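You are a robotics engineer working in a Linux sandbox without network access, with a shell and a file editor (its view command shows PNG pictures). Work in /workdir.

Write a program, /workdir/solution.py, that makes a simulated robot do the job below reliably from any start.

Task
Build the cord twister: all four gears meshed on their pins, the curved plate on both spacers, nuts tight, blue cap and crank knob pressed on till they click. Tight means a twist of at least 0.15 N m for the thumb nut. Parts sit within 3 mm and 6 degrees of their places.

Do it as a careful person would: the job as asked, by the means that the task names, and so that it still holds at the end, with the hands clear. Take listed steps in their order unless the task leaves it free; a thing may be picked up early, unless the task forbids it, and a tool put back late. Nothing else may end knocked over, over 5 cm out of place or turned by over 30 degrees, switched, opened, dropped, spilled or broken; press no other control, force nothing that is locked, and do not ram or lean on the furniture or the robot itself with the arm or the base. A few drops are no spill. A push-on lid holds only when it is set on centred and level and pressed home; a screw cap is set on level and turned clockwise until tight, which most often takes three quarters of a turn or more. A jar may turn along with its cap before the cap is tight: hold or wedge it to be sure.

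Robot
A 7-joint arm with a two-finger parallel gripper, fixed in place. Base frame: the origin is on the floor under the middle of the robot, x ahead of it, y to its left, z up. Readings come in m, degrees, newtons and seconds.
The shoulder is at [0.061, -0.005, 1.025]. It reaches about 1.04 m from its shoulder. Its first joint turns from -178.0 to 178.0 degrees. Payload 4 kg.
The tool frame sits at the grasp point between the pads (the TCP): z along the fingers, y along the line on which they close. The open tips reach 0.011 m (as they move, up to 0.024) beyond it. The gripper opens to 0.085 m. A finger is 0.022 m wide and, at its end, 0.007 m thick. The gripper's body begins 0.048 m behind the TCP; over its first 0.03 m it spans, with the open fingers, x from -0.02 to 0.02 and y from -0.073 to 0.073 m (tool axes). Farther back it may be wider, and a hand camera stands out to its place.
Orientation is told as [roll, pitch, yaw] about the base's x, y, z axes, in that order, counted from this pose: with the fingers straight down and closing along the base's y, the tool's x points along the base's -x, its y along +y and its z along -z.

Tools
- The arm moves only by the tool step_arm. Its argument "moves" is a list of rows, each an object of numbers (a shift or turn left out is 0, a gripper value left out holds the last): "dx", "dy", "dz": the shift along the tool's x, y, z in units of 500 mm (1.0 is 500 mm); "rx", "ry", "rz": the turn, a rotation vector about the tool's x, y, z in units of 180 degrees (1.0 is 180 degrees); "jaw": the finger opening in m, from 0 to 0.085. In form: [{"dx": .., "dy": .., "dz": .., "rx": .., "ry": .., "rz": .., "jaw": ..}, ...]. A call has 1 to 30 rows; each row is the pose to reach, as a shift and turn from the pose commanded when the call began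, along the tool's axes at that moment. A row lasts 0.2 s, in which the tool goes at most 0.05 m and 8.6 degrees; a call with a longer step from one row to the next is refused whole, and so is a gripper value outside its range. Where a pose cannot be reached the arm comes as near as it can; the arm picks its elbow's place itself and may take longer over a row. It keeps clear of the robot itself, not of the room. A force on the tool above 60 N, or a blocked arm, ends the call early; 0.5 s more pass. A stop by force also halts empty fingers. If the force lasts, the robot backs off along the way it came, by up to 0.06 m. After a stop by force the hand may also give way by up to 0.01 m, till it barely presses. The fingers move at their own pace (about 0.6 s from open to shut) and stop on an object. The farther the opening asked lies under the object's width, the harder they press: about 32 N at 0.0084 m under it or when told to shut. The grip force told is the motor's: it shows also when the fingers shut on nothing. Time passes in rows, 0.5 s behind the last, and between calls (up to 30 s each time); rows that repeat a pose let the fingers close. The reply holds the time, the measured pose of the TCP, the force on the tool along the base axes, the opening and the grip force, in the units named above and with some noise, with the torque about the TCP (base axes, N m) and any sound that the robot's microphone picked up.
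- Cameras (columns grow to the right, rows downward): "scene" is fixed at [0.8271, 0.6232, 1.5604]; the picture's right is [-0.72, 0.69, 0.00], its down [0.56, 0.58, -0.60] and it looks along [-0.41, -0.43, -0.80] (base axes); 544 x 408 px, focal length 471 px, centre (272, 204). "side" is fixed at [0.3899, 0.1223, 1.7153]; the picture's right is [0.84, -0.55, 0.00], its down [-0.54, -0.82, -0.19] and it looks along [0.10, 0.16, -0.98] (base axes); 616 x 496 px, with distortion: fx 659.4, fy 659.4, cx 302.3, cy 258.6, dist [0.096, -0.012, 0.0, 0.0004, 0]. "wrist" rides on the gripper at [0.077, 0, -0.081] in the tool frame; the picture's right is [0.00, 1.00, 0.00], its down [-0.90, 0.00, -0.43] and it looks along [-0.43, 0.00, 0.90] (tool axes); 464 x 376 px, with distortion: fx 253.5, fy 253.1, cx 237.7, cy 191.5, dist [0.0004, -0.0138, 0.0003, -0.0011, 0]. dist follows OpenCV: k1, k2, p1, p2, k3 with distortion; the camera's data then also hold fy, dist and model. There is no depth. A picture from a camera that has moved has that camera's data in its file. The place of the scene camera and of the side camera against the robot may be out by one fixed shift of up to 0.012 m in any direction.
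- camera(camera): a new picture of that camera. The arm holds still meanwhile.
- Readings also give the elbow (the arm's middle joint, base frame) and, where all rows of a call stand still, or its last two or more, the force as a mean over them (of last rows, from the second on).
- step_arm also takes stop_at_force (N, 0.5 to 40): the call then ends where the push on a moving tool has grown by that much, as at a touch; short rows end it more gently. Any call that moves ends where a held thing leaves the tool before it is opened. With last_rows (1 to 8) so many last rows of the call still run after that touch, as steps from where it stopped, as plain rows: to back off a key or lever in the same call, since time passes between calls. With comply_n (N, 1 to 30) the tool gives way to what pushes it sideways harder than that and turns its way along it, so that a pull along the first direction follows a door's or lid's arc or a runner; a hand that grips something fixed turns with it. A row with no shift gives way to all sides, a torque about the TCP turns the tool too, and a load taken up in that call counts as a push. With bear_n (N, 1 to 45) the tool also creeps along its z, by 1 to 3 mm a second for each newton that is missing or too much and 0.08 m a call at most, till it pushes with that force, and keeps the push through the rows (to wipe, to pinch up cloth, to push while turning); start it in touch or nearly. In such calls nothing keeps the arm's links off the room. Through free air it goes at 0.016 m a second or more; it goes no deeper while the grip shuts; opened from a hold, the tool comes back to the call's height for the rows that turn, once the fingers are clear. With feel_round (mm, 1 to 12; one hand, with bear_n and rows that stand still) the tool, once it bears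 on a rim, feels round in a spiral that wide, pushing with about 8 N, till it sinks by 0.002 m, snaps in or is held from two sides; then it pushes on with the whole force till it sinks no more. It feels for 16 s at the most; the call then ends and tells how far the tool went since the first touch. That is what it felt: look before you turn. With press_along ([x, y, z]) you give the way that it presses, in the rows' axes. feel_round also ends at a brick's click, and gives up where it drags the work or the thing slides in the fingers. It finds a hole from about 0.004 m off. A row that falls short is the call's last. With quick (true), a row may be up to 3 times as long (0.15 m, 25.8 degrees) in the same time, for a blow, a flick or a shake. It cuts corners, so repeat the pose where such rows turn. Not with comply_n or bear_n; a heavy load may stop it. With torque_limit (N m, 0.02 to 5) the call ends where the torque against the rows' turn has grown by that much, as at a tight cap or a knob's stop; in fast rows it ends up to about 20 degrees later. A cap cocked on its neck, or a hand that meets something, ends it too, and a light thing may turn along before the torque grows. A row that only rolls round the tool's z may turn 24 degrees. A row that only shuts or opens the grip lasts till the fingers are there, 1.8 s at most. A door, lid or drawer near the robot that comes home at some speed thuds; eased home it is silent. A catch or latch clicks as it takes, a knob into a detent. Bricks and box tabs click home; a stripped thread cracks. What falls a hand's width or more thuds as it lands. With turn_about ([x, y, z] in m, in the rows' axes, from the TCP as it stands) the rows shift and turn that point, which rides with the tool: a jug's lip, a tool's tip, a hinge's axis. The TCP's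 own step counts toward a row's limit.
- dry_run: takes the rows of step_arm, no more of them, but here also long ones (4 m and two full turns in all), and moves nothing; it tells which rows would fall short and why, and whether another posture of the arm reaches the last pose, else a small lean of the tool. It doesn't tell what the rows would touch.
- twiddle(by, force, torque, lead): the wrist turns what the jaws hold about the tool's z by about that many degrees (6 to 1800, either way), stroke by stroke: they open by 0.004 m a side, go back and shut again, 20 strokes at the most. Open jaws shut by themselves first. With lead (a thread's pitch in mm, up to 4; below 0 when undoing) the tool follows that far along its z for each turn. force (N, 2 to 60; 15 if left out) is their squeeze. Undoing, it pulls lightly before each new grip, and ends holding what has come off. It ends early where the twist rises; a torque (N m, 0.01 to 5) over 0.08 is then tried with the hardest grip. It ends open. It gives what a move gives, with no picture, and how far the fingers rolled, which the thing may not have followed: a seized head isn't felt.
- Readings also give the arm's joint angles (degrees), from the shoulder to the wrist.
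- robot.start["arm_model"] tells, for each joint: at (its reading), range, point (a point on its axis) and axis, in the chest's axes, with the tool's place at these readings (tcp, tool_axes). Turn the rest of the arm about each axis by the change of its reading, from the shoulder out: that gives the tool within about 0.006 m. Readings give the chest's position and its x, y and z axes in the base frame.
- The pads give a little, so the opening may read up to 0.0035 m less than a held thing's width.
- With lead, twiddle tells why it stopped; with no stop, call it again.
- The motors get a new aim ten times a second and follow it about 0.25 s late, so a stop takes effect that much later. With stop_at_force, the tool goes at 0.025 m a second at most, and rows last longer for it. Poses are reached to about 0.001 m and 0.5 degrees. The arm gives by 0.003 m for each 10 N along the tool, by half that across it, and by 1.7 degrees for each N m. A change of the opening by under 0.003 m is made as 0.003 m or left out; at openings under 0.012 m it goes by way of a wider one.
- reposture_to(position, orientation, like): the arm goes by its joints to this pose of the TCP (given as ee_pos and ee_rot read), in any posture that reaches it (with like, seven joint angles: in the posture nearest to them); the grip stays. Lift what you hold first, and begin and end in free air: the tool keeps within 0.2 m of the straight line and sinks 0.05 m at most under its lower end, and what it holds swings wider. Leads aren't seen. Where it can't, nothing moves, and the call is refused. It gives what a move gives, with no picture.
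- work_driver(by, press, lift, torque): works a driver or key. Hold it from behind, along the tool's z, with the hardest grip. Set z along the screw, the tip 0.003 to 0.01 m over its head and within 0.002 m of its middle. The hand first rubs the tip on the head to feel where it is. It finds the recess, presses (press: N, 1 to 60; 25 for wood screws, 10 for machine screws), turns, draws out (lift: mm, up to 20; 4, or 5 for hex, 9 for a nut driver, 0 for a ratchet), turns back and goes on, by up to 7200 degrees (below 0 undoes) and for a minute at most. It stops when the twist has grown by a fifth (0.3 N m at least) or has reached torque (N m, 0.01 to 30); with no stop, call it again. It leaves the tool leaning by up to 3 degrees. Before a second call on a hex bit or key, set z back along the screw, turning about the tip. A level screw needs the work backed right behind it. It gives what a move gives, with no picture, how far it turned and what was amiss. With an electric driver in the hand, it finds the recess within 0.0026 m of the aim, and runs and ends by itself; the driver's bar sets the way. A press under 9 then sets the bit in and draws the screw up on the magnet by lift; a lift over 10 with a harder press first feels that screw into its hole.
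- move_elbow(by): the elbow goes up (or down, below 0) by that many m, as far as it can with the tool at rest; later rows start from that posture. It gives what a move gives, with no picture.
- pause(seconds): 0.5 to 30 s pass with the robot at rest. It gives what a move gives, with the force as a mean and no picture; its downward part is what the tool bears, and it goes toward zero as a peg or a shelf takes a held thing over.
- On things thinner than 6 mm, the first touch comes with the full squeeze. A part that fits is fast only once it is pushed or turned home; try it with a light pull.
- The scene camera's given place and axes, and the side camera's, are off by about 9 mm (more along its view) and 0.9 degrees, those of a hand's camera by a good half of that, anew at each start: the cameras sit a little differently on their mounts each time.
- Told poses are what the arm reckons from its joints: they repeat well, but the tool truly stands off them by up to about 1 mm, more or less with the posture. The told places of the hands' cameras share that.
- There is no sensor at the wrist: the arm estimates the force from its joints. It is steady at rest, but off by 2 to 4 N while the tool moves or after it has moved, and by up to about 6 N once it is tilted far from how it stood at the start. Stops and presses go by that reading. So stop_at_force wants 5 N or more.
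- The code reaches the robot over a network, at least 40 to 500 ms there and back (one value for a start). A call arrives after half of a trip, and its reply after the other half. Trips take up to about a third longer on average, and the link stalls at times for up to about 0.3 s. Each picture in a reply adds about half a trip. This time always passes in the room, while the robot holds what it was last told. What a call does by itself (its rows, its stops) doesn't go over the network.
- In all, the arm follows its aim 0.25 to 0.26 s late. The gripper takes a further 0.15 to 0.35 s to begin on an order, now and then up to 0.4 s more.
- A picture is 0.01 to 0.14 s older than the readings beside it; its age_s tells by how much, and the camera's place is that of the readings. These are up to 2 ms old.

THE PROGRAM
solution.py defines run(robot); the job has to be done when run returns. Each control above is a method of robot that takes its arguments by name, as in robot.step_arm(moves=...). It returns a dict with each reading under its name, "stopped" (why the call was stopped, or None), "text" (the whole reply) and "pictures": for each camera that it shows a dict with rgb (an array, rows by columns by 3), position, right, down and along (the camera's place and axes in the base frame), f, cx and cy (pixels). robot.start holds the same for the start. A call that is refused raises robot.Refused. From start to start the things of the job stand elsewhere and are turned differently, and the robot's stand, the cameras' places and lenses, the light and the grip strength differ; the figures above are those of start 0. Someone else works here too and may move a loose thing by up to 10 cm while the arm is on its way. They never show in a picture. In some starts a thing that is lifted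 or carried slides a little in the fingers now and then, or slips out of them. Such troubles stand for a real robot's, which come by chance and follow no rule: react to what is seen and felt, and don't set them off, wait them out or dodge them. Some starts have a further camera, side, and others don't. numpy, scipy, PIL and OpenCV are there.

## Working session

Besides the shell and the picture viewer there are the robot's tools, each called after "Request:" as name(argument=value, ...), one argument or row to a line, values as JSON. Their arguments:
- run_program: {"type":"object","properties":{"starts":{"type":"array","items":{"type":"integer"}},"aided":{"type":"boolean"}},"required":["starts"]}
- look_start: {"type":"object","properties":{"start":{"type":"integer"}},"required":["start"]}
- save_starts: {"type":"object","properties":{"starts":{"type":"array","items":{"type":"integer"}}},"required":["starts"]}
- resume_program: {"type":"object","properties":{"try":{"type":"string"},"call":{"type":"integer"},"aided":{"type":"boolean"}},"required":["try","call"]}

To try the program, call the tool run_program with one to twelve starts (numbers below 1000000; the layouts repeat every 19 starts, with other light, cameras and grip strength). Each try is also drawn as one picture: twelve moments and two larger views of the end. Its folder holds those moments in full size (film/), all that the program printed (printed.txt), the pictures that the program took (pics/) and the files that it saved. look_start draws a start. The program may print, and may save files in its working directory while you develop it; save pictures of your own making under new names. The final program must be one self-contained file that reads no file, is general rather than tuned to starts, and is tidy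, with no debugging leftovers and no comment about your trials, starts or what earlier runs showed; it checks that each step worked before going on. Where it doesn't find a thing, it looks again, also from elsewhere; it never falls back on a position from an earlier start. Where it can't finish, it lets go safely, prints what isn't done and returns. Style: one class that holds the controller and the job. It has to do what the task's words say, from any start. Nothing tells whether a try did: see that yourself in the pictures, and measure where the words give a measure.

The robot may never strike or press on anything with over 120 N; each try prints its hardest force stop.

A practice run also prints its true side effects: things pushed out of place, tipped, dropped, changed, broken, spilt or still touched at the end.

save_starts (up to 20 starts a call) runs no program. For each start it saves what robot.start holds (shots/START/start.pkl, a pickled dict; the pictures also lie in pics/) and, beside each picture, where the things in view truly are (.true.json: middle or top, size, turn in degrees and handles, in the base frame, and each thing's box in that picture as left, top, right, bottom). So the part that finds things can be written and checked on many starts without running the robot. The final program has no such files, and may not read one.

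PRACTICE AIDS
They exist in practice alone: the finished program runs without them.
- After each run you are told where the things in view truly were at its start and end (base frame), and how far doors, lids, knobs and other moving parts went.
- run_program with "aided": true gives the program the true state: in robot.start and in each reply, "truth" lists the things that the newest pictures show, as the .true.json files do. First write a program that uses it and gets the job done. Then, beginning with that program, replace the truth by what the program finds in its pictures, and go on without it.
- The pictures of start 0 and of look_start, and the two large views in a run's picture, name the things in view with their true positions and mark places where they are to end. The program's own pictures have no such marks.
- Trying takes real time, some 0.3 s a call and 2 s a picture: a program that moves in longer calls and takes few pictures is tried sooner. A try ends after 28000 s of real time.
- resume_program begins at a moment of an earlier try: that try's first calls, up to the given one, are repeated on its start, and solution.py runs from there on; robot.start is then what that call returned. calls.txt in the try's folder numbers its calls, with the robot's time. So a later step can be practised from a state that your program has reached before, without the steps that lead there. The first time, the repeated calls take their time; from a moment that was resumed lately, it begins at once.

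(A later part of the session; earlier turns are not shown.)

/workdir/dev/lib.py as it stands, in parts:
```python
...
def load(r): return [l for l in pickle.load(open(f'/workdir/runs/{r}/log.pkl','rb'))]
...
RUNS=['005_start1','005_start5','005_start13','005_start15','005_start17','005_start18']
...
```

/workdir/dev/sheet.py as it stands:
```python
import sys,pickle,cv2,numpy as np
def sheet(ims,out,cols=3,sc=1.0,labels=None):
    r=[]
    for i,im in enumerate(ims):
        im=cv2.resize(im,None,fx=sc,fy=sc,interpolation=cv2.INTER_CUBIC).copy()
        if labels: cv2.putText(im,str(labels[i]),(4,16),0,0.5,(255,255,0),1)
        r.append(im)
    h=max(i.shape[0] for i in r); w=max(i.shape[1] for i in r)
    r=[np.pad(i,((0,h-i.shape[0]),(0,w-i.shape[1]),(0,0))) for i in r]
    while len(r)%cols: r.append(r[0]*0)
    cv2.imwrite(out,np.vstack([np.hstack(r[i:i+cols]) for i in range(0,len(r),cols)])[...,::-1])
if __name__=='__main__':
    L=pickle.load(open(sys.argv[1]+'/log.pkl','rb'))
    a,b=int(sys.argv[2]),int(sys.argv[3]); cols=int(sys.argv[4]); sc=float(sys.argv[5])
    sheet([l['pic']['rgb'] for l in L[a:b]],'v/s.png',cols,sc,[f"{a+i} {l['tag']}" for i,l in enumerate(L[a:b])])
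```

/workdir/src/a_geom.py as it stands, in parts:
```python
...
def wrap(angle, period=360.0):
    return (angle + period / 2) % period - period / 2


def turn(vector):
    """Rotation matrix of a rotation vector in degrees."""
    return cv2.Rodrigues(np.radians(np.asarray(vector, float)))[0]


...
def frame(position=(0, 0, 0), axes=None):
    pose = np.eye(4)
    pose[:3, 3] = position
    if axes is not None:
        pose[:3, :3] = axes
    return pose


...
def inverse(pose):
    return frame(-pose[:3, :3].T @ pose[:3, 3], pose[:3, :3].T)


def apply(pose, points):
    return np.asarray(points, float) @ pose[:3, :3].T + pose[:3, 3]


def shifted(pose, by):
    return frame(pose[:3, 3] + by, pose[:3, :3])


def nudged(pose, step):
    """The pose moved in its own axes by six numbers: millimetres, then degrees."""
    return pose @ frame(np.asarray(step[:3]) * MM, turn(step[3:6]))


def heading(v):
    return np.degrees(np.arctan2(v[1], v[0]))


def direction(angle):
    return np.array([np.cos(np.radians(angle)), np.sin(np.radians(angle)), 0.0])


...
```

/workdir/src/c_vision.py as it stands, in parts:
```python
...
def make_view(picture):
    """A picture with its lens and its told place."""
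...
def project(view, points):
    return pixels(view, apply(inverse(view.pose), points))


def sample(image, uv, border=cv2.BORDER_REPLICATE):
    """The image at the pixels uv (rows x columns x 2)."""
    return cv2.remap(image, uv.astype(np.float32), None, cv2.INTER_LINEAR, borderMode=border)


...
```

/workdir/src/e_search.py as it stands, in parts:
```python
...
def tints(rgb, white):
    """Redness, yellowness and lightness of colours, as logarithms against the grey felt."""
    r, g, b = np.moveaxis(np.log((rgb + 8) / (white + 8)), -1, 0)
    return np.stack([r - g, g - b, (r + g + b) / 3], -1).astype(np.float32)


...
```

View /workdir/runs/006_start12/film.png

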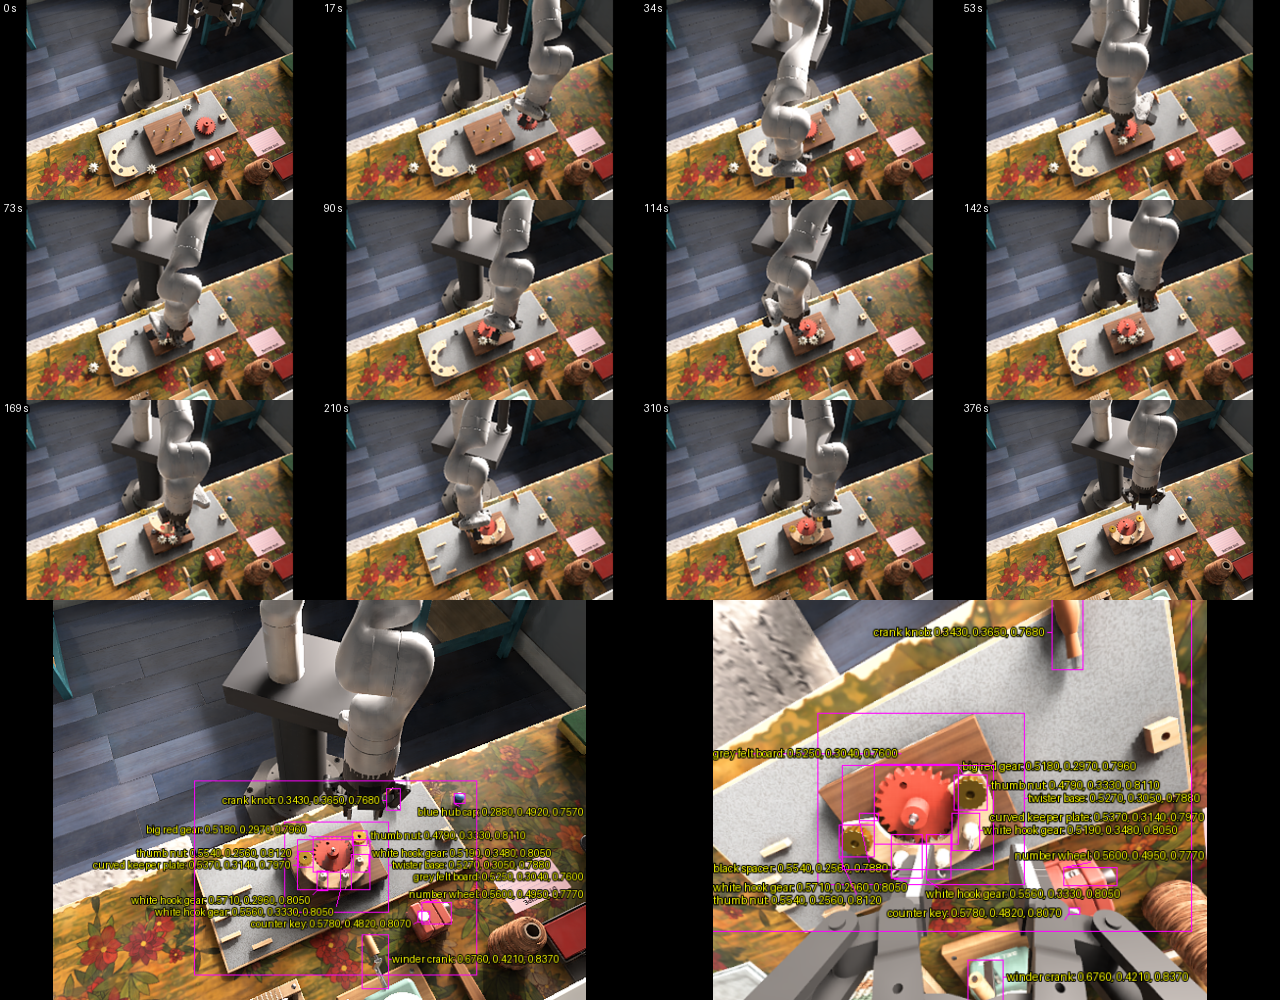

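```bash
cd /workdir && ls -l --time-style=+%T runs/006_start12/pics | grep png | awk '{print $6,$7}' | tr '\n' ';'; echo; head -5 runs/006_start12/calls.txt | cut -c1-250; grep -n -i twiddle runs/006_start12/calls.txt | cut -c1-200; ls -l --time-style=+%T runs/006_start12/ runs/006_start12/film | head -30; python3 - <<'E'
import sys,pickle
sys.path.insert(0,'dev')
from sheet import sheet
L=pickle.load(open('runs/006_start12/log.pkl','rb'))
print([(i,l['tag']) for i,l in enumerate(L)])
for l in L:
    if l['tag'] in('stuck','seated','twiddled','after') and l['truth']: print(l['tag'],[(t['name'][:5],t['centre'][2],t.get('yaw'),t.get('tilt')) for t in l['truth'] if ('nut' in t['name'] or 'spacer' in t['name']) and t['centre'][2]>.78])
idx=[i for i,l in enumerate(L) if l['tag'] in('hover','twiddled')]
sheet([L[i]['pic']['rgb'][130:,90:390] for i in idx],'v/s.png',4,1.25,[f"{i} {L[i]['tag']}" for i in idx])
E
```

```text
00:00:00 000_scene.png;00:00:00 000_side.png;00:00:00 000_wrist.png;00:00:00 009_wrist.png;00:00:00 014_wrist.png;00:00:00 020_wrist.png;00:00:00 022_wrist.png;00:00:00 026_wrist.png;00:00:00 030_wrist.png;00:00:00 034_wrist.png;00:00:00 041_wrist.png;00:00:00 043_wrist.png;00:00:00 047_wrist.png;00:00:00 050_wrist.png;00:00:00 055_wrist.png;00:00:00 061_wrist.png;00:00:00 063_wrist.png;00:00:00 067_wrist.png;00:00:00 071_wrist.png;00:00:00 076_wrist.png;00:00:00 082_wrist.png;00:00:00 084_wrist.png;00:00:00 088_wrist.png;00:00:00 092_wrist.png;00:00:00 096_wrist.png;00:00:00 103_wrist.png;00:00:00 105_wrist.png;00:00:00 108_wrist.png;00:00:00 111_wrist.png;00:00:00 115_wrist.png;00:00:00 119_wrist.png;00:00:00 125_wrist.png;00:00:00 127_wrist.png;00:00:00 130_wrist.png;00:00:00 133_wrist.png;00:00:00 137_wrist.png;00:00:00 141_wrist.png;00:00:00 147_wrist.png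;00:00:00 149_wrist.png;00:00:00 152_wrist.png;00:00:00 155_wrist.png;00:00:00 158_wrist.png;00:00:00 163_wrist.png;00:00:00 168_wrist.png;00:00:00 170_wrist.png;00:00:00 173_wrist.png;00:00:00 176_wrist.png;00:00:00 179_wrist.png;00:00:00 182_wrist.png;00:00:00 187_wrist.png;00:00:00 192_wrist.png;00:00:00 194_wrist.png;00:00:00 197_wrist.png;00:00:00 200_wrist.png;00:00:00 203_wrist.png;00:00:00 204_scene.png;
1 4.4 s step_arm
2 5.7 s step_arm
3 8.2 s step_arm
4 9.6 s step_arm
5 11.5 s step_arm
146:146 273.2 s twiddle
167:167 372.8 s twiddle
runs/006_start12/:
total 29164
-rw-r--r-- 1 agent agent     3319 00:00:00 calls.txt
drwxr-xr-x 2 agent agent     4096 05:49:21 film
-rw-r--r-- 1 agent agent  1773125 00:00:00 film.png
-rw-r--r-- 1 agent agent 28055248 05:48:24 log.pkl
drwxr-xr-x 2 agent agent     4096 05:48:24 pics
-rw-r--r-- 1 agent agent    11711 05:48:19 printed.txt
-rw-r--r-- 1 agent agent     5661 05:24:52 solution.py

runs/006_start12/film:
total 3648
-rw-r--r-- 1 agent agent 358337 00:00:00 00_0s.png
-rw-r--r-- 1 agent agent 300398 00:00:00 01_17s.png
-rw-r--r-- 1 agent agent 299172 00:00:00 02_34s.png
-rw-r--r-- 1 agent agent 299967 00:00:00 03_53s.png
-rw-r--r-- 1 agent agent 296593 00:00:00 04_73s.png
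-rw-r--r-- 1 agent agent 297043 00:00:00 05_90s.png
-rw-r--r-- 1 agent agent 301836 00:00:00 06_114s.png
-rw-r--r-- 1 agent agent 300179 00:00:00 07_142s.png
-rw-r--r-- 1 agent agent 298220 00:00:00 08_169s.png
-rw-r--r-- 1 agent agent 300159 00:00:00 09_210s.png
-rw-r--r-- 1 agent agent 297605 00:00:00 10_310s.png
-rw-r--r-- 1 agent agent 357520 00:00:00 11_376s.png
[(0, 'pre'), (1, 'held'), (2, 'hover'), (3, 'seated'), (4, 'after'), (5, 'pre'), (6, 'held'), (7, 'hover'), (8, 'seated'), (9, 'after'), (10, 'pre'), (11, 'held'), (12, 'hover'), (13, 'seated'), (14, 'after'), (15, 'pre'), (16, 'held'), (17, 'hover'), (18, 'seated'), (19, 'after'), (20, 'pre'), (21, 'held'), (22, 'hover'), (23, 'stuck'), (24, 'seated'), (25, 'after'), (26, 'pre'), (27, 'held'), (28, 'hover'), (29, 'stuck'), (30, 'seated'), (31, 'after'), (32, 'pre'), (33, 'held'), (34, 'hover'), (35, 'stuck'), (36, 'seated'), (37, 'after'), (38, 'pre'), (39, 'held'), (40, 'hover'), (41, 'stuck'), (42, 'seated'), (43, 'twiddled'), (44, 'after'), (45, 'pre'), (46, 'held'), (47, 'hover'), (48, 'stuck'), (49, 'seated'), (50, 'twiddled'), (51, 'after'), (52, 'end')]
seated []
after []
seated []
after []
seated []
after []
seated []
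after []
stuck [('black', 0.808, 35.0, 0)]
seated [('black', 0.788, 32.0, 0)]
after [('black', 0.788, 32.0, 0)]
stuck [('black', 0.788, 32.0, 0), ('black', 0.818, 116.0, 0)]
seated [('black', 0.788, 32.0, 0), ('black', 0.808, 116.0, 1)]
after [('black', 0.788, 32.0, 0), ('black', 0.788, 116.0, 0)]
stuck [('black', 0.788, 32.0, 0), ('black', 0.788, 116.0, 0)]
seated [('black', 0.788, 32.0, 0), ('black', 0.788, 116.0, 0)]
after [('black', 0.788, 32.0, 0), ('black', 0.788, 116.0, 0)]
stuck [('black', 0.788, 32.0, 0), ('black', 0.788, 116.0, 0), ('thumb', 0.819, -121.0, 27)]
seated [('black', 0.788, 32.0, 0), ('black', 0.788, 116.0, 0), ('thumb', 0.815, -122.0, 19)]
twiddled [('black', 0.788, 32.0, 0), ('black', 0.788, 116.0, 0), ('thumb', 0.812, 27.0, 0)]
after [('black', 0.788, 32.0, 0), ('black', 0.788, 116.0, 0), ('thumb', 0.812, 27.0, 0)]
stuck [('black', 0.788, 32.0, 0), ('black', 0.788, 116.0, 0), ('thumb', 0.812, 27.0, 0), ('thumb', 0.818, 173.0, 18)]
seated [('black', 0.788, 33.0, 0), ('black', 0.788, 117.0, 0), ('thumb', 0.812, 28.0, 0), ('thumb', 0.814, -173.0, 0)]
twiddled [('black', 0.788, 34.0, 0), ('black', 0.788, 117.0, 0), ('thumb', 0.812, 28.0, 0), ('thumb', 0.811, -3.0, 0)]
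after [('black', 0.788, 34.0, 0), ('black', 0.788, 117.0, 0), ('thumb', 0.812, 28.0, 0), ('thumb', 0.811, -3.0, 0)]
```

View /workdir/v/s.png

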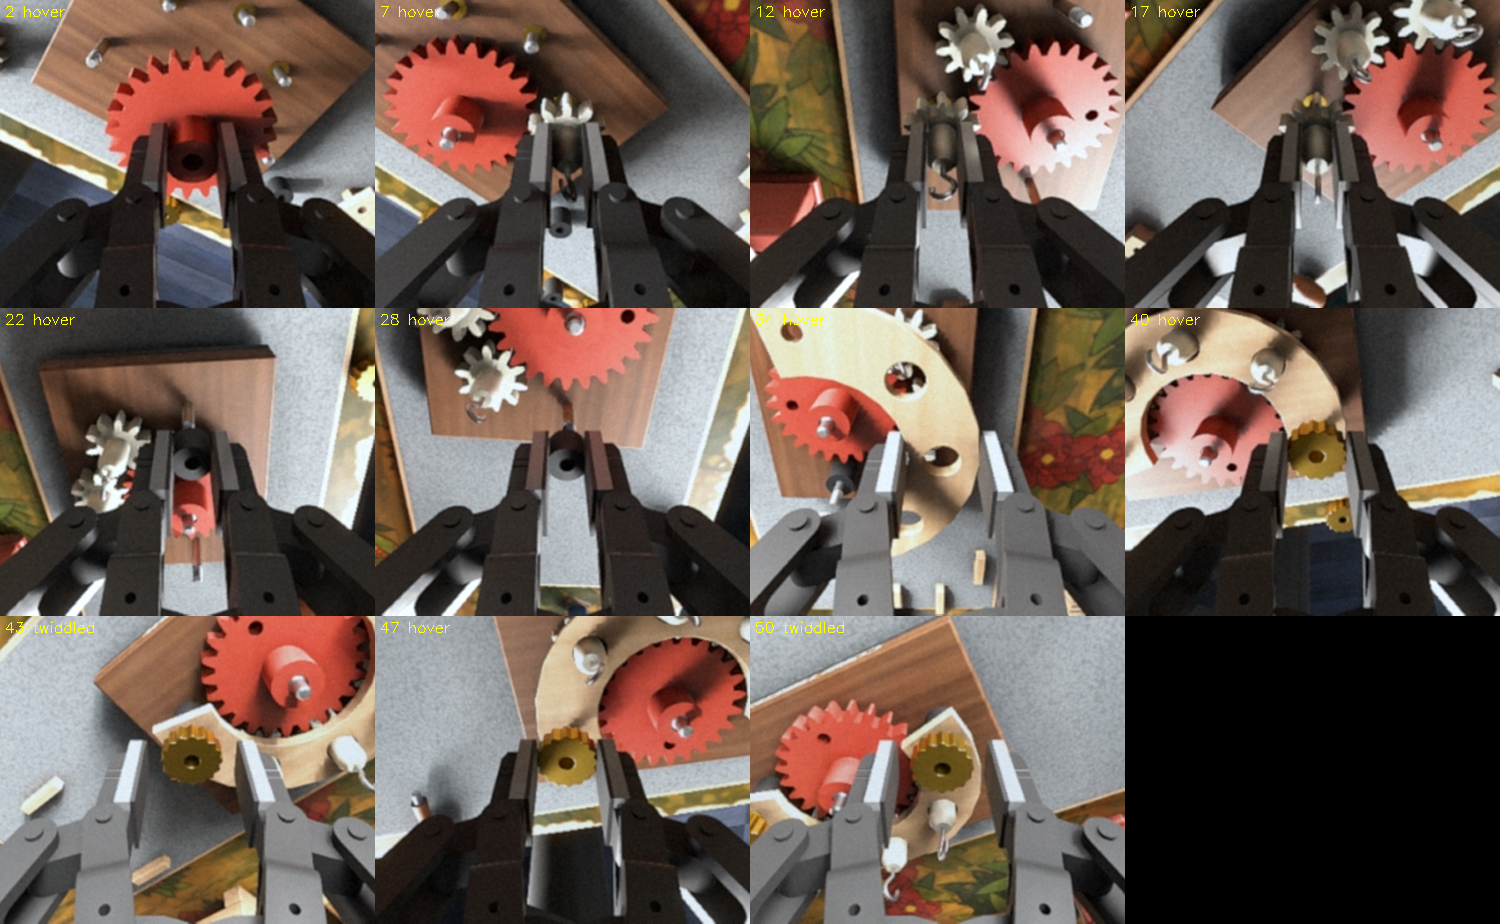

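```bash
cd /workdir && python3 - <<'E'
import pickle,numpy as np
for s in range(19):
    d=pickle.load(open(f'shots/{s}/start.pkl','rb'))
    print(s,d['chest position'],np.round(d['chest axes'][0],3),d['ee_pos'],d['ee_rot'],np.round(d['joint angles']),np.round(d['pictures']['scene']['position'],2),d['pictures']['scene']['rgb'].shape,list(d['pictures'])[2:])
E
cat > src/f_hand.py <<'E'


# ---------------------------------------------------------------- the hand and the arm

MOUNT = frame([0.077, 0, -0.0813], turn([0, -25.5, 0]) @ turn([0, 0, 90]))
WIDEST = 85 * MM
UPPER_ARM, FOREARM, WRIST = 0.4208, 0.3143, 0.3095


def tip_reach(opening):
    """How far the fingertips stand beyond the tool's origin."""
    return np.sqrt((57.5 * MM) ** 2 - (opening / 2 - 5.7 * MM) ** 2) - 33.4 * MM


def finger_blocks(opening):
    """One finger as convex blocks: half widths along x and (y, z) corners."""
    y, z = opening / 2 / MM, tip_reach(opening) / MM
    swung = 1 - opening / WIDEST
    knuckle = (71 - 12 * swung ** 2, -66 + 25 * swung)
    return [(11, [(y, z - 2), (y + 7.5, z - 2), (y + 7.5, z - 38), (y, z - 38)]),
            (8.5, [(y, z), (y + 7.5, z), (y + 7.5, z - 2), (y, z - 2)]),
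            (7.5, [(y + 7, z - 3), (y + 12, z - 8), (y + 14.5, z - 38), (y + 7, z - 38)]),
            (19.5, [(y + 1, z - 40), (y + 14, z - 37), (y + 32, z - 52), knuckle,
                    (knuckle[0] - 6, -85), (6, -85)])]


def block_corners(half, outline, side):
    return np.array([(x, side * y, z) for x in (-half, half) for y, z in outline]) * MM


def silhouette(view, groups, margin):
    """Mask of what the convex hulls of groups of points (camera frame) cover."""
    mask = np.zeros(view.rgb.shape[:2], np.uint8)
    for points in groups:
        uv = points[:, :2] / np.maximum(points[:, 2:], 0.01) * view.focal + view.centre
        cv2.fillConvexPoly(mask, cv2.convexHull(np.round(uv).astype(np.int32)), 1)
    return cv2.dilate(mask, disc(margin)) > 0


def disc(radius):
    return cv2.getStructuringElement(cv2.MORPH_ELLIPSE, (2 * int(radius) + 1,) * 2)


def finger_mask(view, mount, opening, margin):
    return silhouette(view, [apply(inverse(mount), block_corners(*block, side))
                             for block in finger_blocks(opening) for side in (-1, 1)], margin)
E
cat > dev/t10.py <<'E'
from lib import *
L=load('005_start1'); x=np.load('dev/x_005_start1.npy'); ims=[]
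l=L[9]; v=make_view(l['pic']); print(inverse(frame(l['p'],l['R']))@shifted(v.told,-x[12:])); print(MOUNT)
for r in RUNS[:2]:
  L=load(r); x=np.load(f'dev/x_{r}.npy')
  for l in L[10:14]:
    v=make_view(l['pic']); m=finger_mask(v,nudged(MOUNT,x[:6]),l['w'],1); im=l['pic']['rgb'].copy(); im=(255*(im/255.)**.6).astype(np.uint8)
    e=m^(cv2.erode(m.astype(np.uint8),disc(1))>0); im[e]=(0,255,0); ims.append(im[190:])
sheet(ims,'v/s.png',2,1.6)
E
OMP_NUM_THREADS=1 python3 dev/t10.py
```

```text
0 [0.0, -0.0002, 1.0249] [1. 0. 0.] [0.4545, -0.0716, 1.0521] [0.1, -0.1, -0.2] [  11.   13.   28.   91.   -6.   77. -163.] [0.83 0.62 1.56] (408, 544, 3) ['side']
1 [-0.0001, -0.0, 1.0247] [1. 0. 0.] [0.17, 0.4091, 1.0753] [0.0, 0.0, 0.0] [ 75.  16.   0.  83.  -0.  82. 105.] [0.2  0.72 1.6 ] (408, 544, 3) ['side']
2 [-0.0001, 0.0001, 1.0248] [1. 0. 0.] [0.4668, 0.029, 1.1042] [0.0, -0.1, 0.0] [-43.  33. -83.  79.  32.  95. 144.] [0.43 1.   1.42] (408, 544, 3) ['side']
3 [0.0, 0.0002, 1.0248] [1. 0. 0.] [0.4494, -0.097, 1.0472] [0.0, 0.0, 0.0] [  10.   14.   31.   92.   -7.   76. -158.] [1.19 0.19 1.35] (408, 544, 3) ['side']
4 [-0.0001, -0.0002, 1.0247] [1. 0. 0.] [0.3064, 0.3267, 1.0987] [0.0, 0.0, 0.1] [ 52.  13.  -1.  82.   0.  85. 127.] [0.83 0.69 1.56] (408, 544, 3) ['side']
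5 [0.0001, 0.0, 1.0248] [1. 0. 0.] [0.4504, 0.0949, 1.0413] [0.0, 0.0, -0.1] [-30.  25. -64.  90.  23.  79. 143.] [-0.1   0.94  1.43] (408, 544, 3) ['side']
6 [0.0, 0.0001, 1.025] [1. 0. 0.] [0.2843, 0.3291, 1.041] [0.0, 0.0, 0.1] [ 55.  13.  -1.  92.   0.  74. 124.] [0.52 0.9  1.49] (408, 544, 3) ['side']
7 [-0.0, 0.0002, 1.0247] [1. 0. 0.] [0.2759, 0.3457, 1.0661] [0.0, 0.0, 0.0] [ 55.  14.  -4.  87.   1.  79. 121.] [1.14 0.18 1.44] (408, 544, 3) ['side']
8 [0.0001, -0.0, 1.0248] [1. 0. 0.] [0.2054, 0.3787, 1.0507] [0.0, -0.1, 0.1] [ 68.  14.  -1.  90.   0.  76. 111.] [ 0.78 -0.16  1.51] (408, 544, 3) ['side']
9 [0.0002, 0.0001, 1.0248] [1. 0. 0.] [0.1622, 0.4352, 1.0346] [-0.1, 0.0, 0.1] [ 76.  20.  -1.  84.   0.  76. 103.] [0.23 0.92 1.42] (408, 544, 3) ['side']
10 [-0.0001, 0.0002, 1.0248] [1. 0. 0.] [0.4393, -0.1355, 1.0603] [0.0, 0.0, 0.0] [  -1.   13.   25.   90.   -6.   78. -154.] [-0.26  0.45  1.36] (408, 544, 3) ['side']
11 [-0.0001, -0.0002, 1.0247] [1. 0. 0.] [0.452, 0.086, 1.1065] [0.1, 0.0, -0.1] [-32.  24. -69.  80.  22.  90. 146.] [0.47 0.84 1.49] (408, 544, 3) ['side']
12 [0.0, 0.0, 1.0248] [1. 0. 0.] [0.2927, 0.3546, 1.0985] [0.1, 0.0, 0.0] [ 59.  15.   3.  79.  -1.  86. 124.] [0.87 0.4  1.59] (408, 544, 3) ['side']
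13 [-0.0002, -0.0001, 1.0249] [1. 0. 0.] [0.2015, 0.4132, 1.027] [0.0, 0.0, 0.0] [ 70.  19.  -2.  87.   0.  74. 109.] [ 1.   -0.21  1.34] (408, 544, 3) ['side']
14 [0.0001, 0.0, 1.0249] [1. 0. 0.] [0.4443, -0.1185, 1.0825] [0.0, 0.0, 0.1] [  -3.   12.   18.   86.   -4.   82. -158.] [-0.11  0.45  1.46] (408, 544, 3) ['side']
15 [0.0001, -0.0001, 1.0247] [1. 0. 0.] [0.4843, 0.2466, 1.0708] [0.0, 0.0, 0.0] [ 17.  27. -23.  69.  10.  86. 142.] [1.05 0.53 1.54] (408, 544, 3) ['side']
16 [0.0001, 0.0002, 1.0247] [1. 0. 0.] [0.4605, 0.0199, 1.0871] [0.0, -0.2, -0.1] [-46.  38. -91.  84.  38.  96. 139.] [0.82 0.63 1.61] (408, 544, 3) ['side']
17 [0.0, 0.0001, 1.0248] [ 1. -0.  0.] [0.4905, -0.0467, 1.0658] [0.0, 0.0, 0.0] [  15.   18.   31.   83.   -9.   81. -165.] [0.96 0.81 1.76] (408, 544, 3) ['side']
18 [-0.0002, -0.0002, 1.0248] [1. 0. 0.] [0.4494, 0.0966, 1.0346] [0.0, 0.0, 0.1] [-30.  25. -64.  91.  23.  78. 143.] [-0.21  0.45  1.44] (408, 544, 3) ['side']
[[-0.   -0.9  -0.43  0.08]
 [ 1.   -0.    0.    0.  ]
 [-0.   -0.43  0.9  -0.08]
 [ 0.    0.    0.    1.  ]]
[[ 0.   -0.9  -0.43  0.08]
 [ 1.    0.    0.    0.  ]
 [ 0.   -0.43  0.9  -0.08]
 [ 0.    0.    0.    1.  ]]
```

View /workdir/v/s.png

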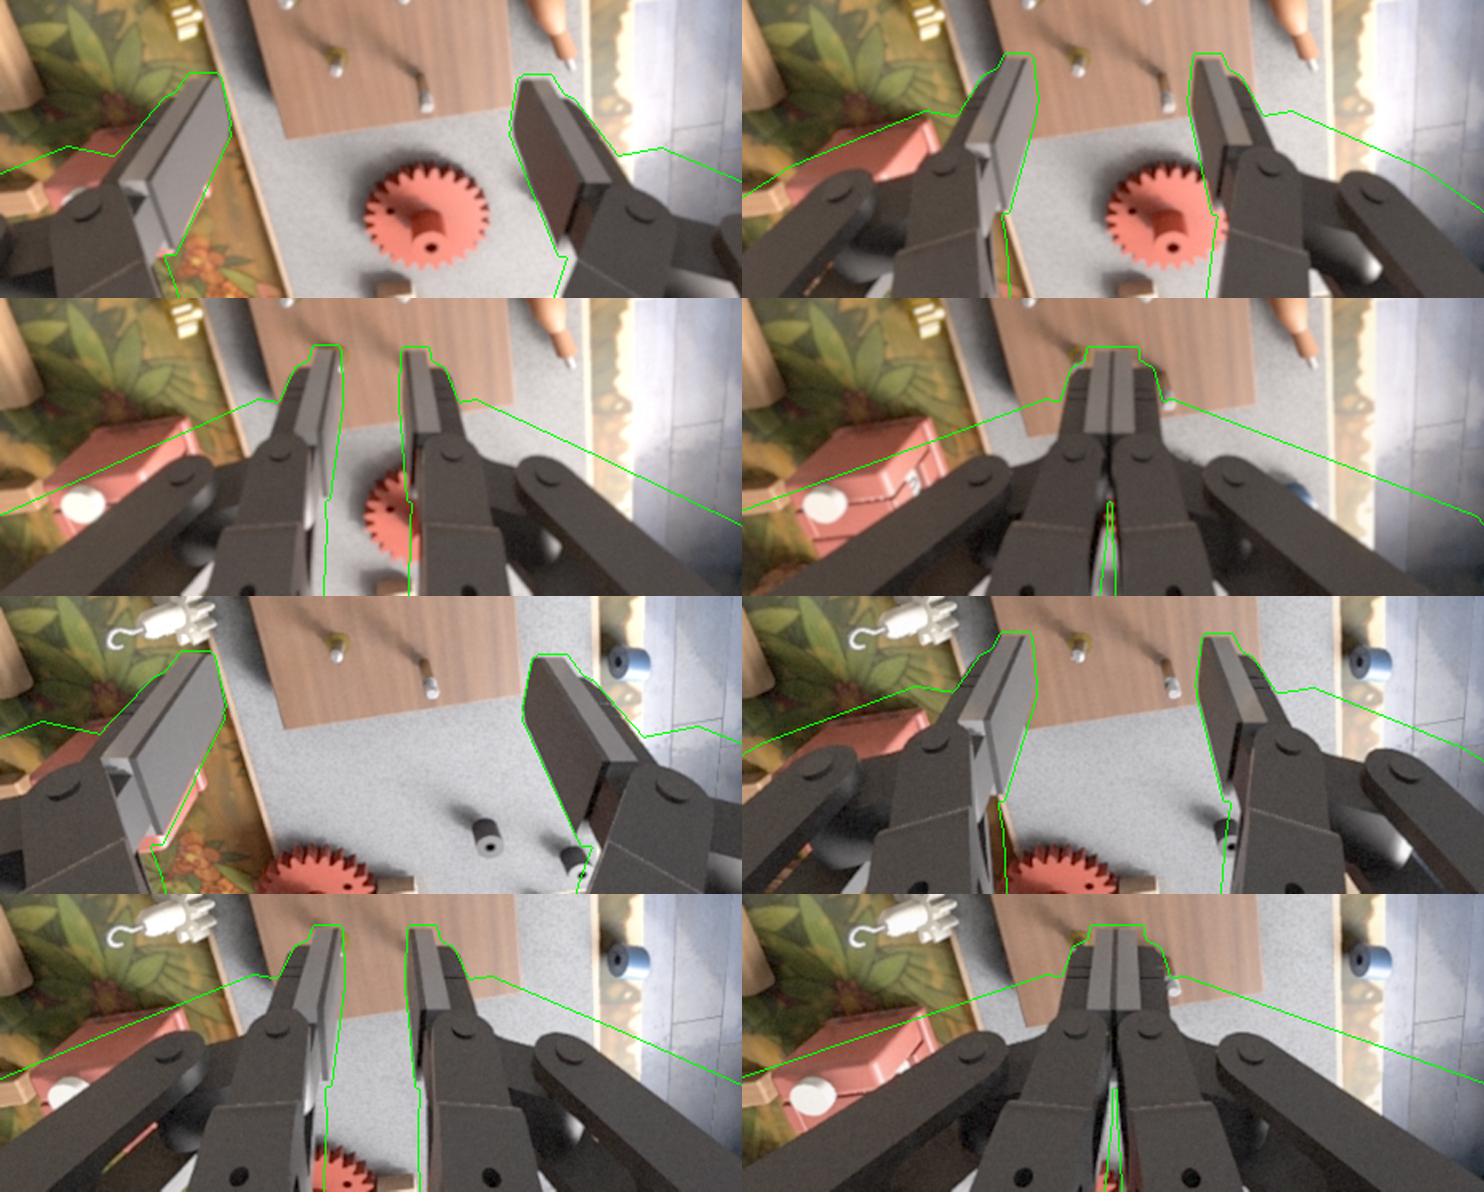

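```bash
cd /workdir && python3 - <<'E'
import re
s=open('src/f_hand.py').read()
a=s.index('def finger_blocks'); b=s.index('def block_corners')
s=s[:a]+'''def finger_blocks(opening):
    """One finger as convex blocks: half widths along x and (y, z) corners, in millimetres."""
    y, z = opening / 2 / MM, tip_reach(opening) / MM
    shut = 1 - opening / WIDEST
    heel, knuckle = (y + 25.7, z - 51), (62 - 7 * shut ** 2, -87.5 + 24 * shut)

    def link(*joints):
        return [joint + 6.5 * direction(a)[:2] for joint in joints for a in range(0, 360, 45)]

    return [(8.5, [(y, z), (y + 7.5, z), (y + 7.5, z - 2.5), (y, z - 2.5)]),
            (11, [(y, z - 2.5), (y + 7.5, z - 2.5), (y + 7.5, z - 38), (y, z - 38)]),
            (7.5, [(y + 7, z - 3), (y + 11, z - 8), (y + 14.5, z - 38), (y + 7, z - 38)]),
            (19.5, link((y + 7.8, z - 44.5), (13.2, -77.7))),
            (13, link((y + 7.8, z - 46), heel, knuckle))]


'''+s[b:]
open('src/f_hand.py','w').write(s)
E
OMP_NUM_THREADS=1 python3 dev/t10.py >/dev/null
```

```text
(no output)
```

View /workdir/v/s.png

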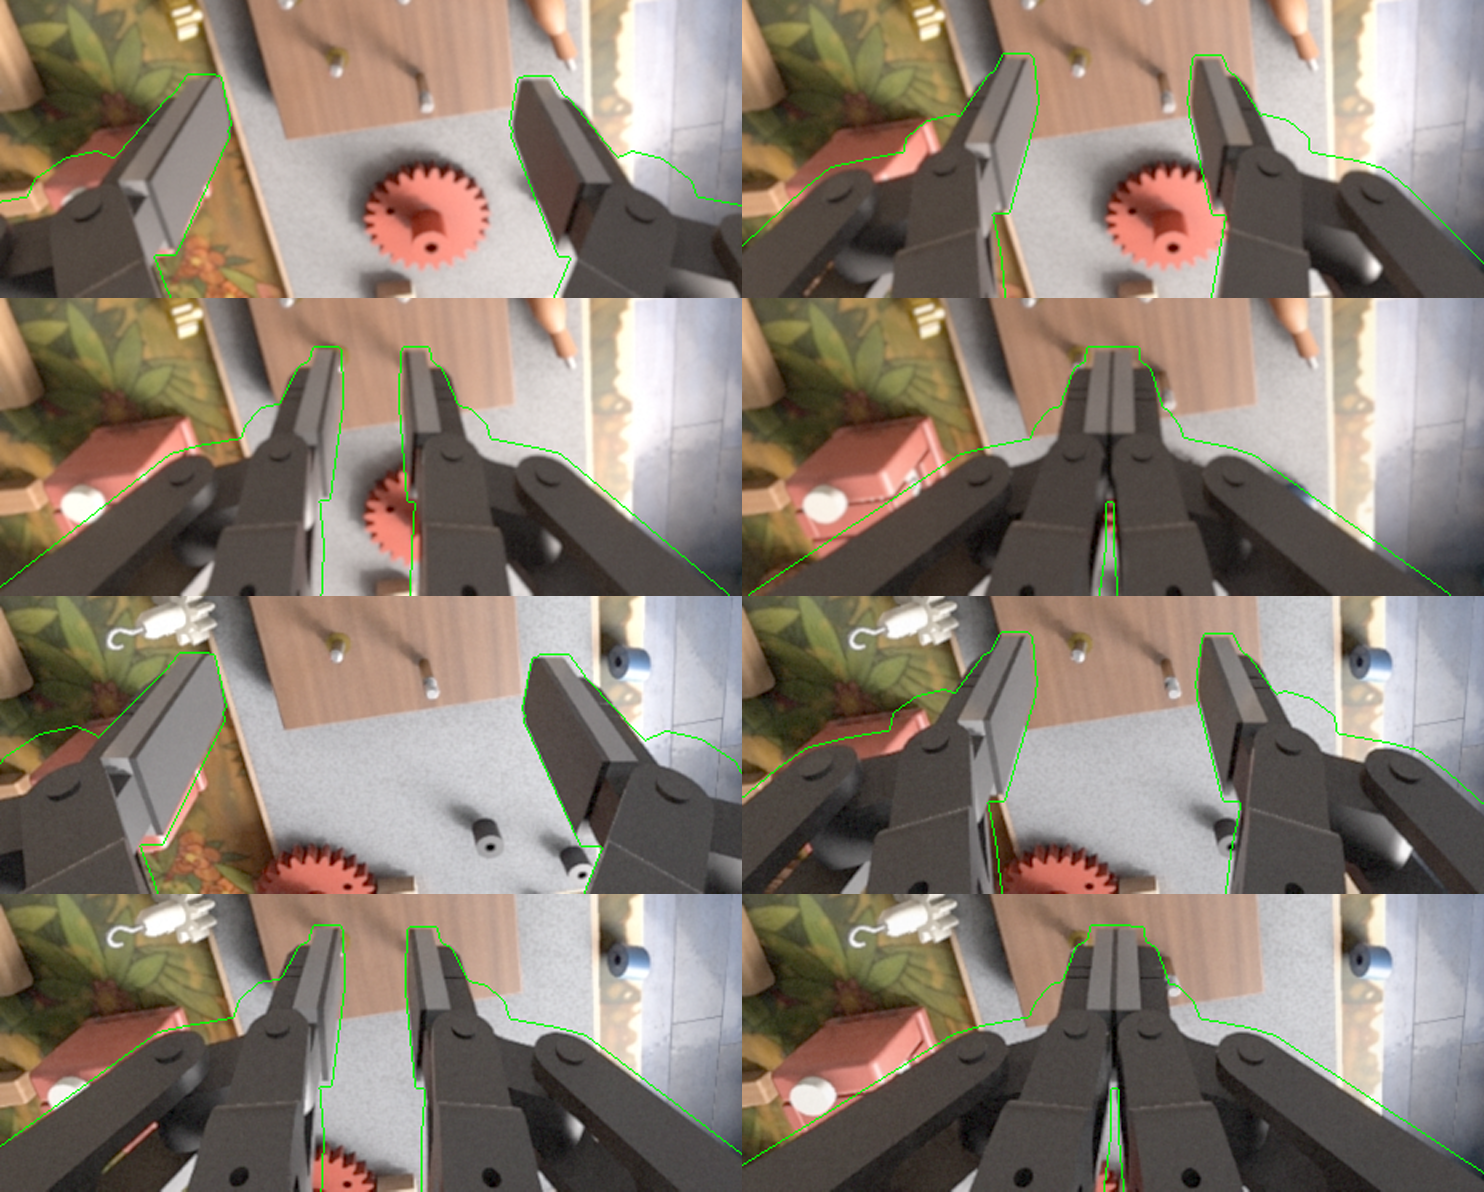

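```bash
cd /workdir && cat > src/g_board.py <<'E'


# ---------------------------------------------------------------- finding the board

def box_mean(image, size, cell):
    return cv2.blur(image, tuple(2 * int(round(s / cell / 2)) + 1 for s in size))


def spot_board(view, shoulder):
    """Where a picture shows a grey board with a brown base on it: its pose and a score."""
    cell = 8 * MM
    span = np.arange(-1.15, 1.15, cell)
    grid = np.stack(np.meshgrid(span, span, [0.0]), -1)[:, :, 0]
    within_reach = np.abs(np.linalg.norm(grid, axis=2) - 0.6) < 0.3
    ring = BOARD_SIZE + 50 * MM
    share = BOARD_SIZE.prod() / ring.prod()
    soft = cv2.GaussianBlur(view.rgb, (0, 0), 1.0)
    redness, yellowness, lightness = np.moveaxis(tints(soft, 140.0), -1, 0)
    grey = (np.abs(redness + 0.02) < 0.13) & (np.abs(yellowness + 0.03) < 0.16) & (lightness > -0.8)
    brown = (redness > 0.08) & (yellowness > -0.03) & (yellowness < redness + 0.1)
    clues = np.dstack([grey, brown]).astype(np.float32)
    best = (None, 0.0)
    for drop in np.arange(0.12, 0.43, 0.05):
        middle = shoulder - drop * UP
        plan = sample(clues, project(view, middle + grid), cv2.BORDER_CONSTANT)
        for yaw in range(0, 180, 4):
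            spots = grid @ turn([0, 0, yaw]).T
            grey, brown = np.moveaxis(sample(plan, (spots[..., :2] - span[0]) / cell), -1, 0)
            on = box_mean(grey, BOARD_SIZE, cell)
            round_it = (box_mean(grey, ring, cell) - share * on) / (1 - share)
            score = (on - round_it + 0.3 * box_mean(brown - grey, (0.1, 0.1), cell)) * within_reach
            at = np.unravel_index(score.argmax(), score.shape)
            if score[at] > best[1]:
                outward = yaw + 180 * (spots[at] @ direction(yaw + 90) < 0)
                best = frame(middle + spots[at] - BOARD_HEIGHT * UP, turn([0, 0, outward])), score[at]
    return best
E
cat > dev/t11.py <<'E'
from lib import *
for s in map(int,sys.argv[1:]):
    d=pickle.load(open(f'/workdir/shots/{s}/start.pkl','rb')); T=sum([json.load(open(f))['things'] for f in glob.glob(f'/workdir/shots/{s}/pics/*.true.json')],[])
    pl=[t for t in T if 'plate' in t['name']][0]; U=turn([0,0,pl['yaw']+90]); c=np.array(pl['centre'])-U@[0.2,0.03,0]; c[2]=.75; out=[s]
    for n in d['pictures']:
        t=time.time(); P,sc=spot_board(make_view(d['pictures'][n]),np.array([.06,0,1.025]))
        out.append(f"{n} {sc:.2f} {np.round((P[:3,3]-c)@U*1000)} {wrap(heading(P[:3,0])-pl['yaw']-90):.0f}" if P is not None else None)
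    print(*out,'%.1fs'%(time.time()-t))
E
OMP_NUM_THREADS=1 python3 dev/t11.py $(seq 0 18)
```

```text
0 scene 0.74 [  2.  -1. -54.] 1 wrist 0.45 [264.  63.  46.] -115 side 0.82 [ 2. -1. -4.] 1 0.6s
1 scene 0.76 [ 18. -29.  -4.] -3 wrist 0.71 [-6. -1. -4.] 1 side 0.74 [  2.  15. -54.] 1 0.6s
2 scene 0.78 [-6. 15. -4.] 1 wrist 0.55 [ 18.  39. -54.] 1 side 0.85 [-6. -9. -4.] 1 0.6s
3 scene 0.71 [27. 29. 46.] -0 wrist 0.51 [ 291. -387.  146.] -0 side 0.77 [  3. -11. -54.] -0 0.6s
4 scene 0.78 [ 2.  7. -4.] 1 wrist 0.78 [-6.  7. -4.] 1 side 0.80 [-14.  -9. -54.] 1 0.7s
5 scene 0.78 [ 30. -12. -54.] 1 wrist 0.54 [500.  75. 146.] -55 side 0.80 [-3.  4. -4.] 1 0.7s
6 scene 0.75 [ 0. -1. -4.] 1 wrist 0.76 [-8.  7. -4.] 1 side 0.78 [-16.  15.  -4.] 1 0.7s
7 scene 0.64 [ 0. -9. -4.] 1 wrist 0.82 [17. -9. -4.] -3 side 0.79 [ -8.  -9. -54.] 1 0.8s
8 scene 0.81 [-12.   6.  -4.] 1 wrist 0.82 [ 4.  6. -4.] 1 side 0.86 [ 4.  6. -4.] 1 0.8s
9 scene 0.77 [-5. 24. -4.] 1 wrist 0.58 [ 17.  50. -54.] 9 side 0.78 [-5.  8. -4.] 1 0.8s
10 scene 0.74 [-20.  -2.  -4.] -0 wrist 0.50 [221.  55.  46.] -108 side 0.82 [-4.  6. -4.] -0 0.8s
11 scene 0.85 [15. -8. -4.] 1 wrist 0.79 [-10.  16.  -4.] 1 side 0.83 [-1. -8. -4.] 1 0.8s
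12 scene 0.69 [ 5.  7. -4.] 1 wrist 0.76 [ 5.  7. -4.] 1 side 0.76 [ 5. -1. -4.] 1 0.7s
13 scene 0.75 [-0.  7. -4.] 1 wrist 0.82 [-0.  7. -4.] 1 side 0.81 [ 0. -1. -4.] 1 0.6s
14 scene 0.75 [-5.  6. -4.] 2 wrist 0.39 [151.  89.  46.] -102 side 0.78 [ 4. -1. -4.] 2 0.6s
15 scene 0.69 [-15.  -4.  -4.] 1 wrist 0.77 [ 1.  4. -4.] 1 side 0.81 [  2. -12. -54.] 1 0.6s
16 scene 0.82 [-11. -27. -54.] 1 wrist 0.47 [   9.   61. -104.] -3 side 0.84 [ 5. -3. -4.] 1 0.7s
17 scene 0.73 [ 17. -25. -54.] 2 wrist 0.62 [-1.  6. -4.] 2 side 0.72 [-16.  -2.  -4.] 2 0.7s
18 scene 0.77 [-10.  -1.  -4.] -0 wrist 0.63 [ 30.  23. -54.] -0 side 0.77 [ 6.  7. -4.] -0 0.7s
```

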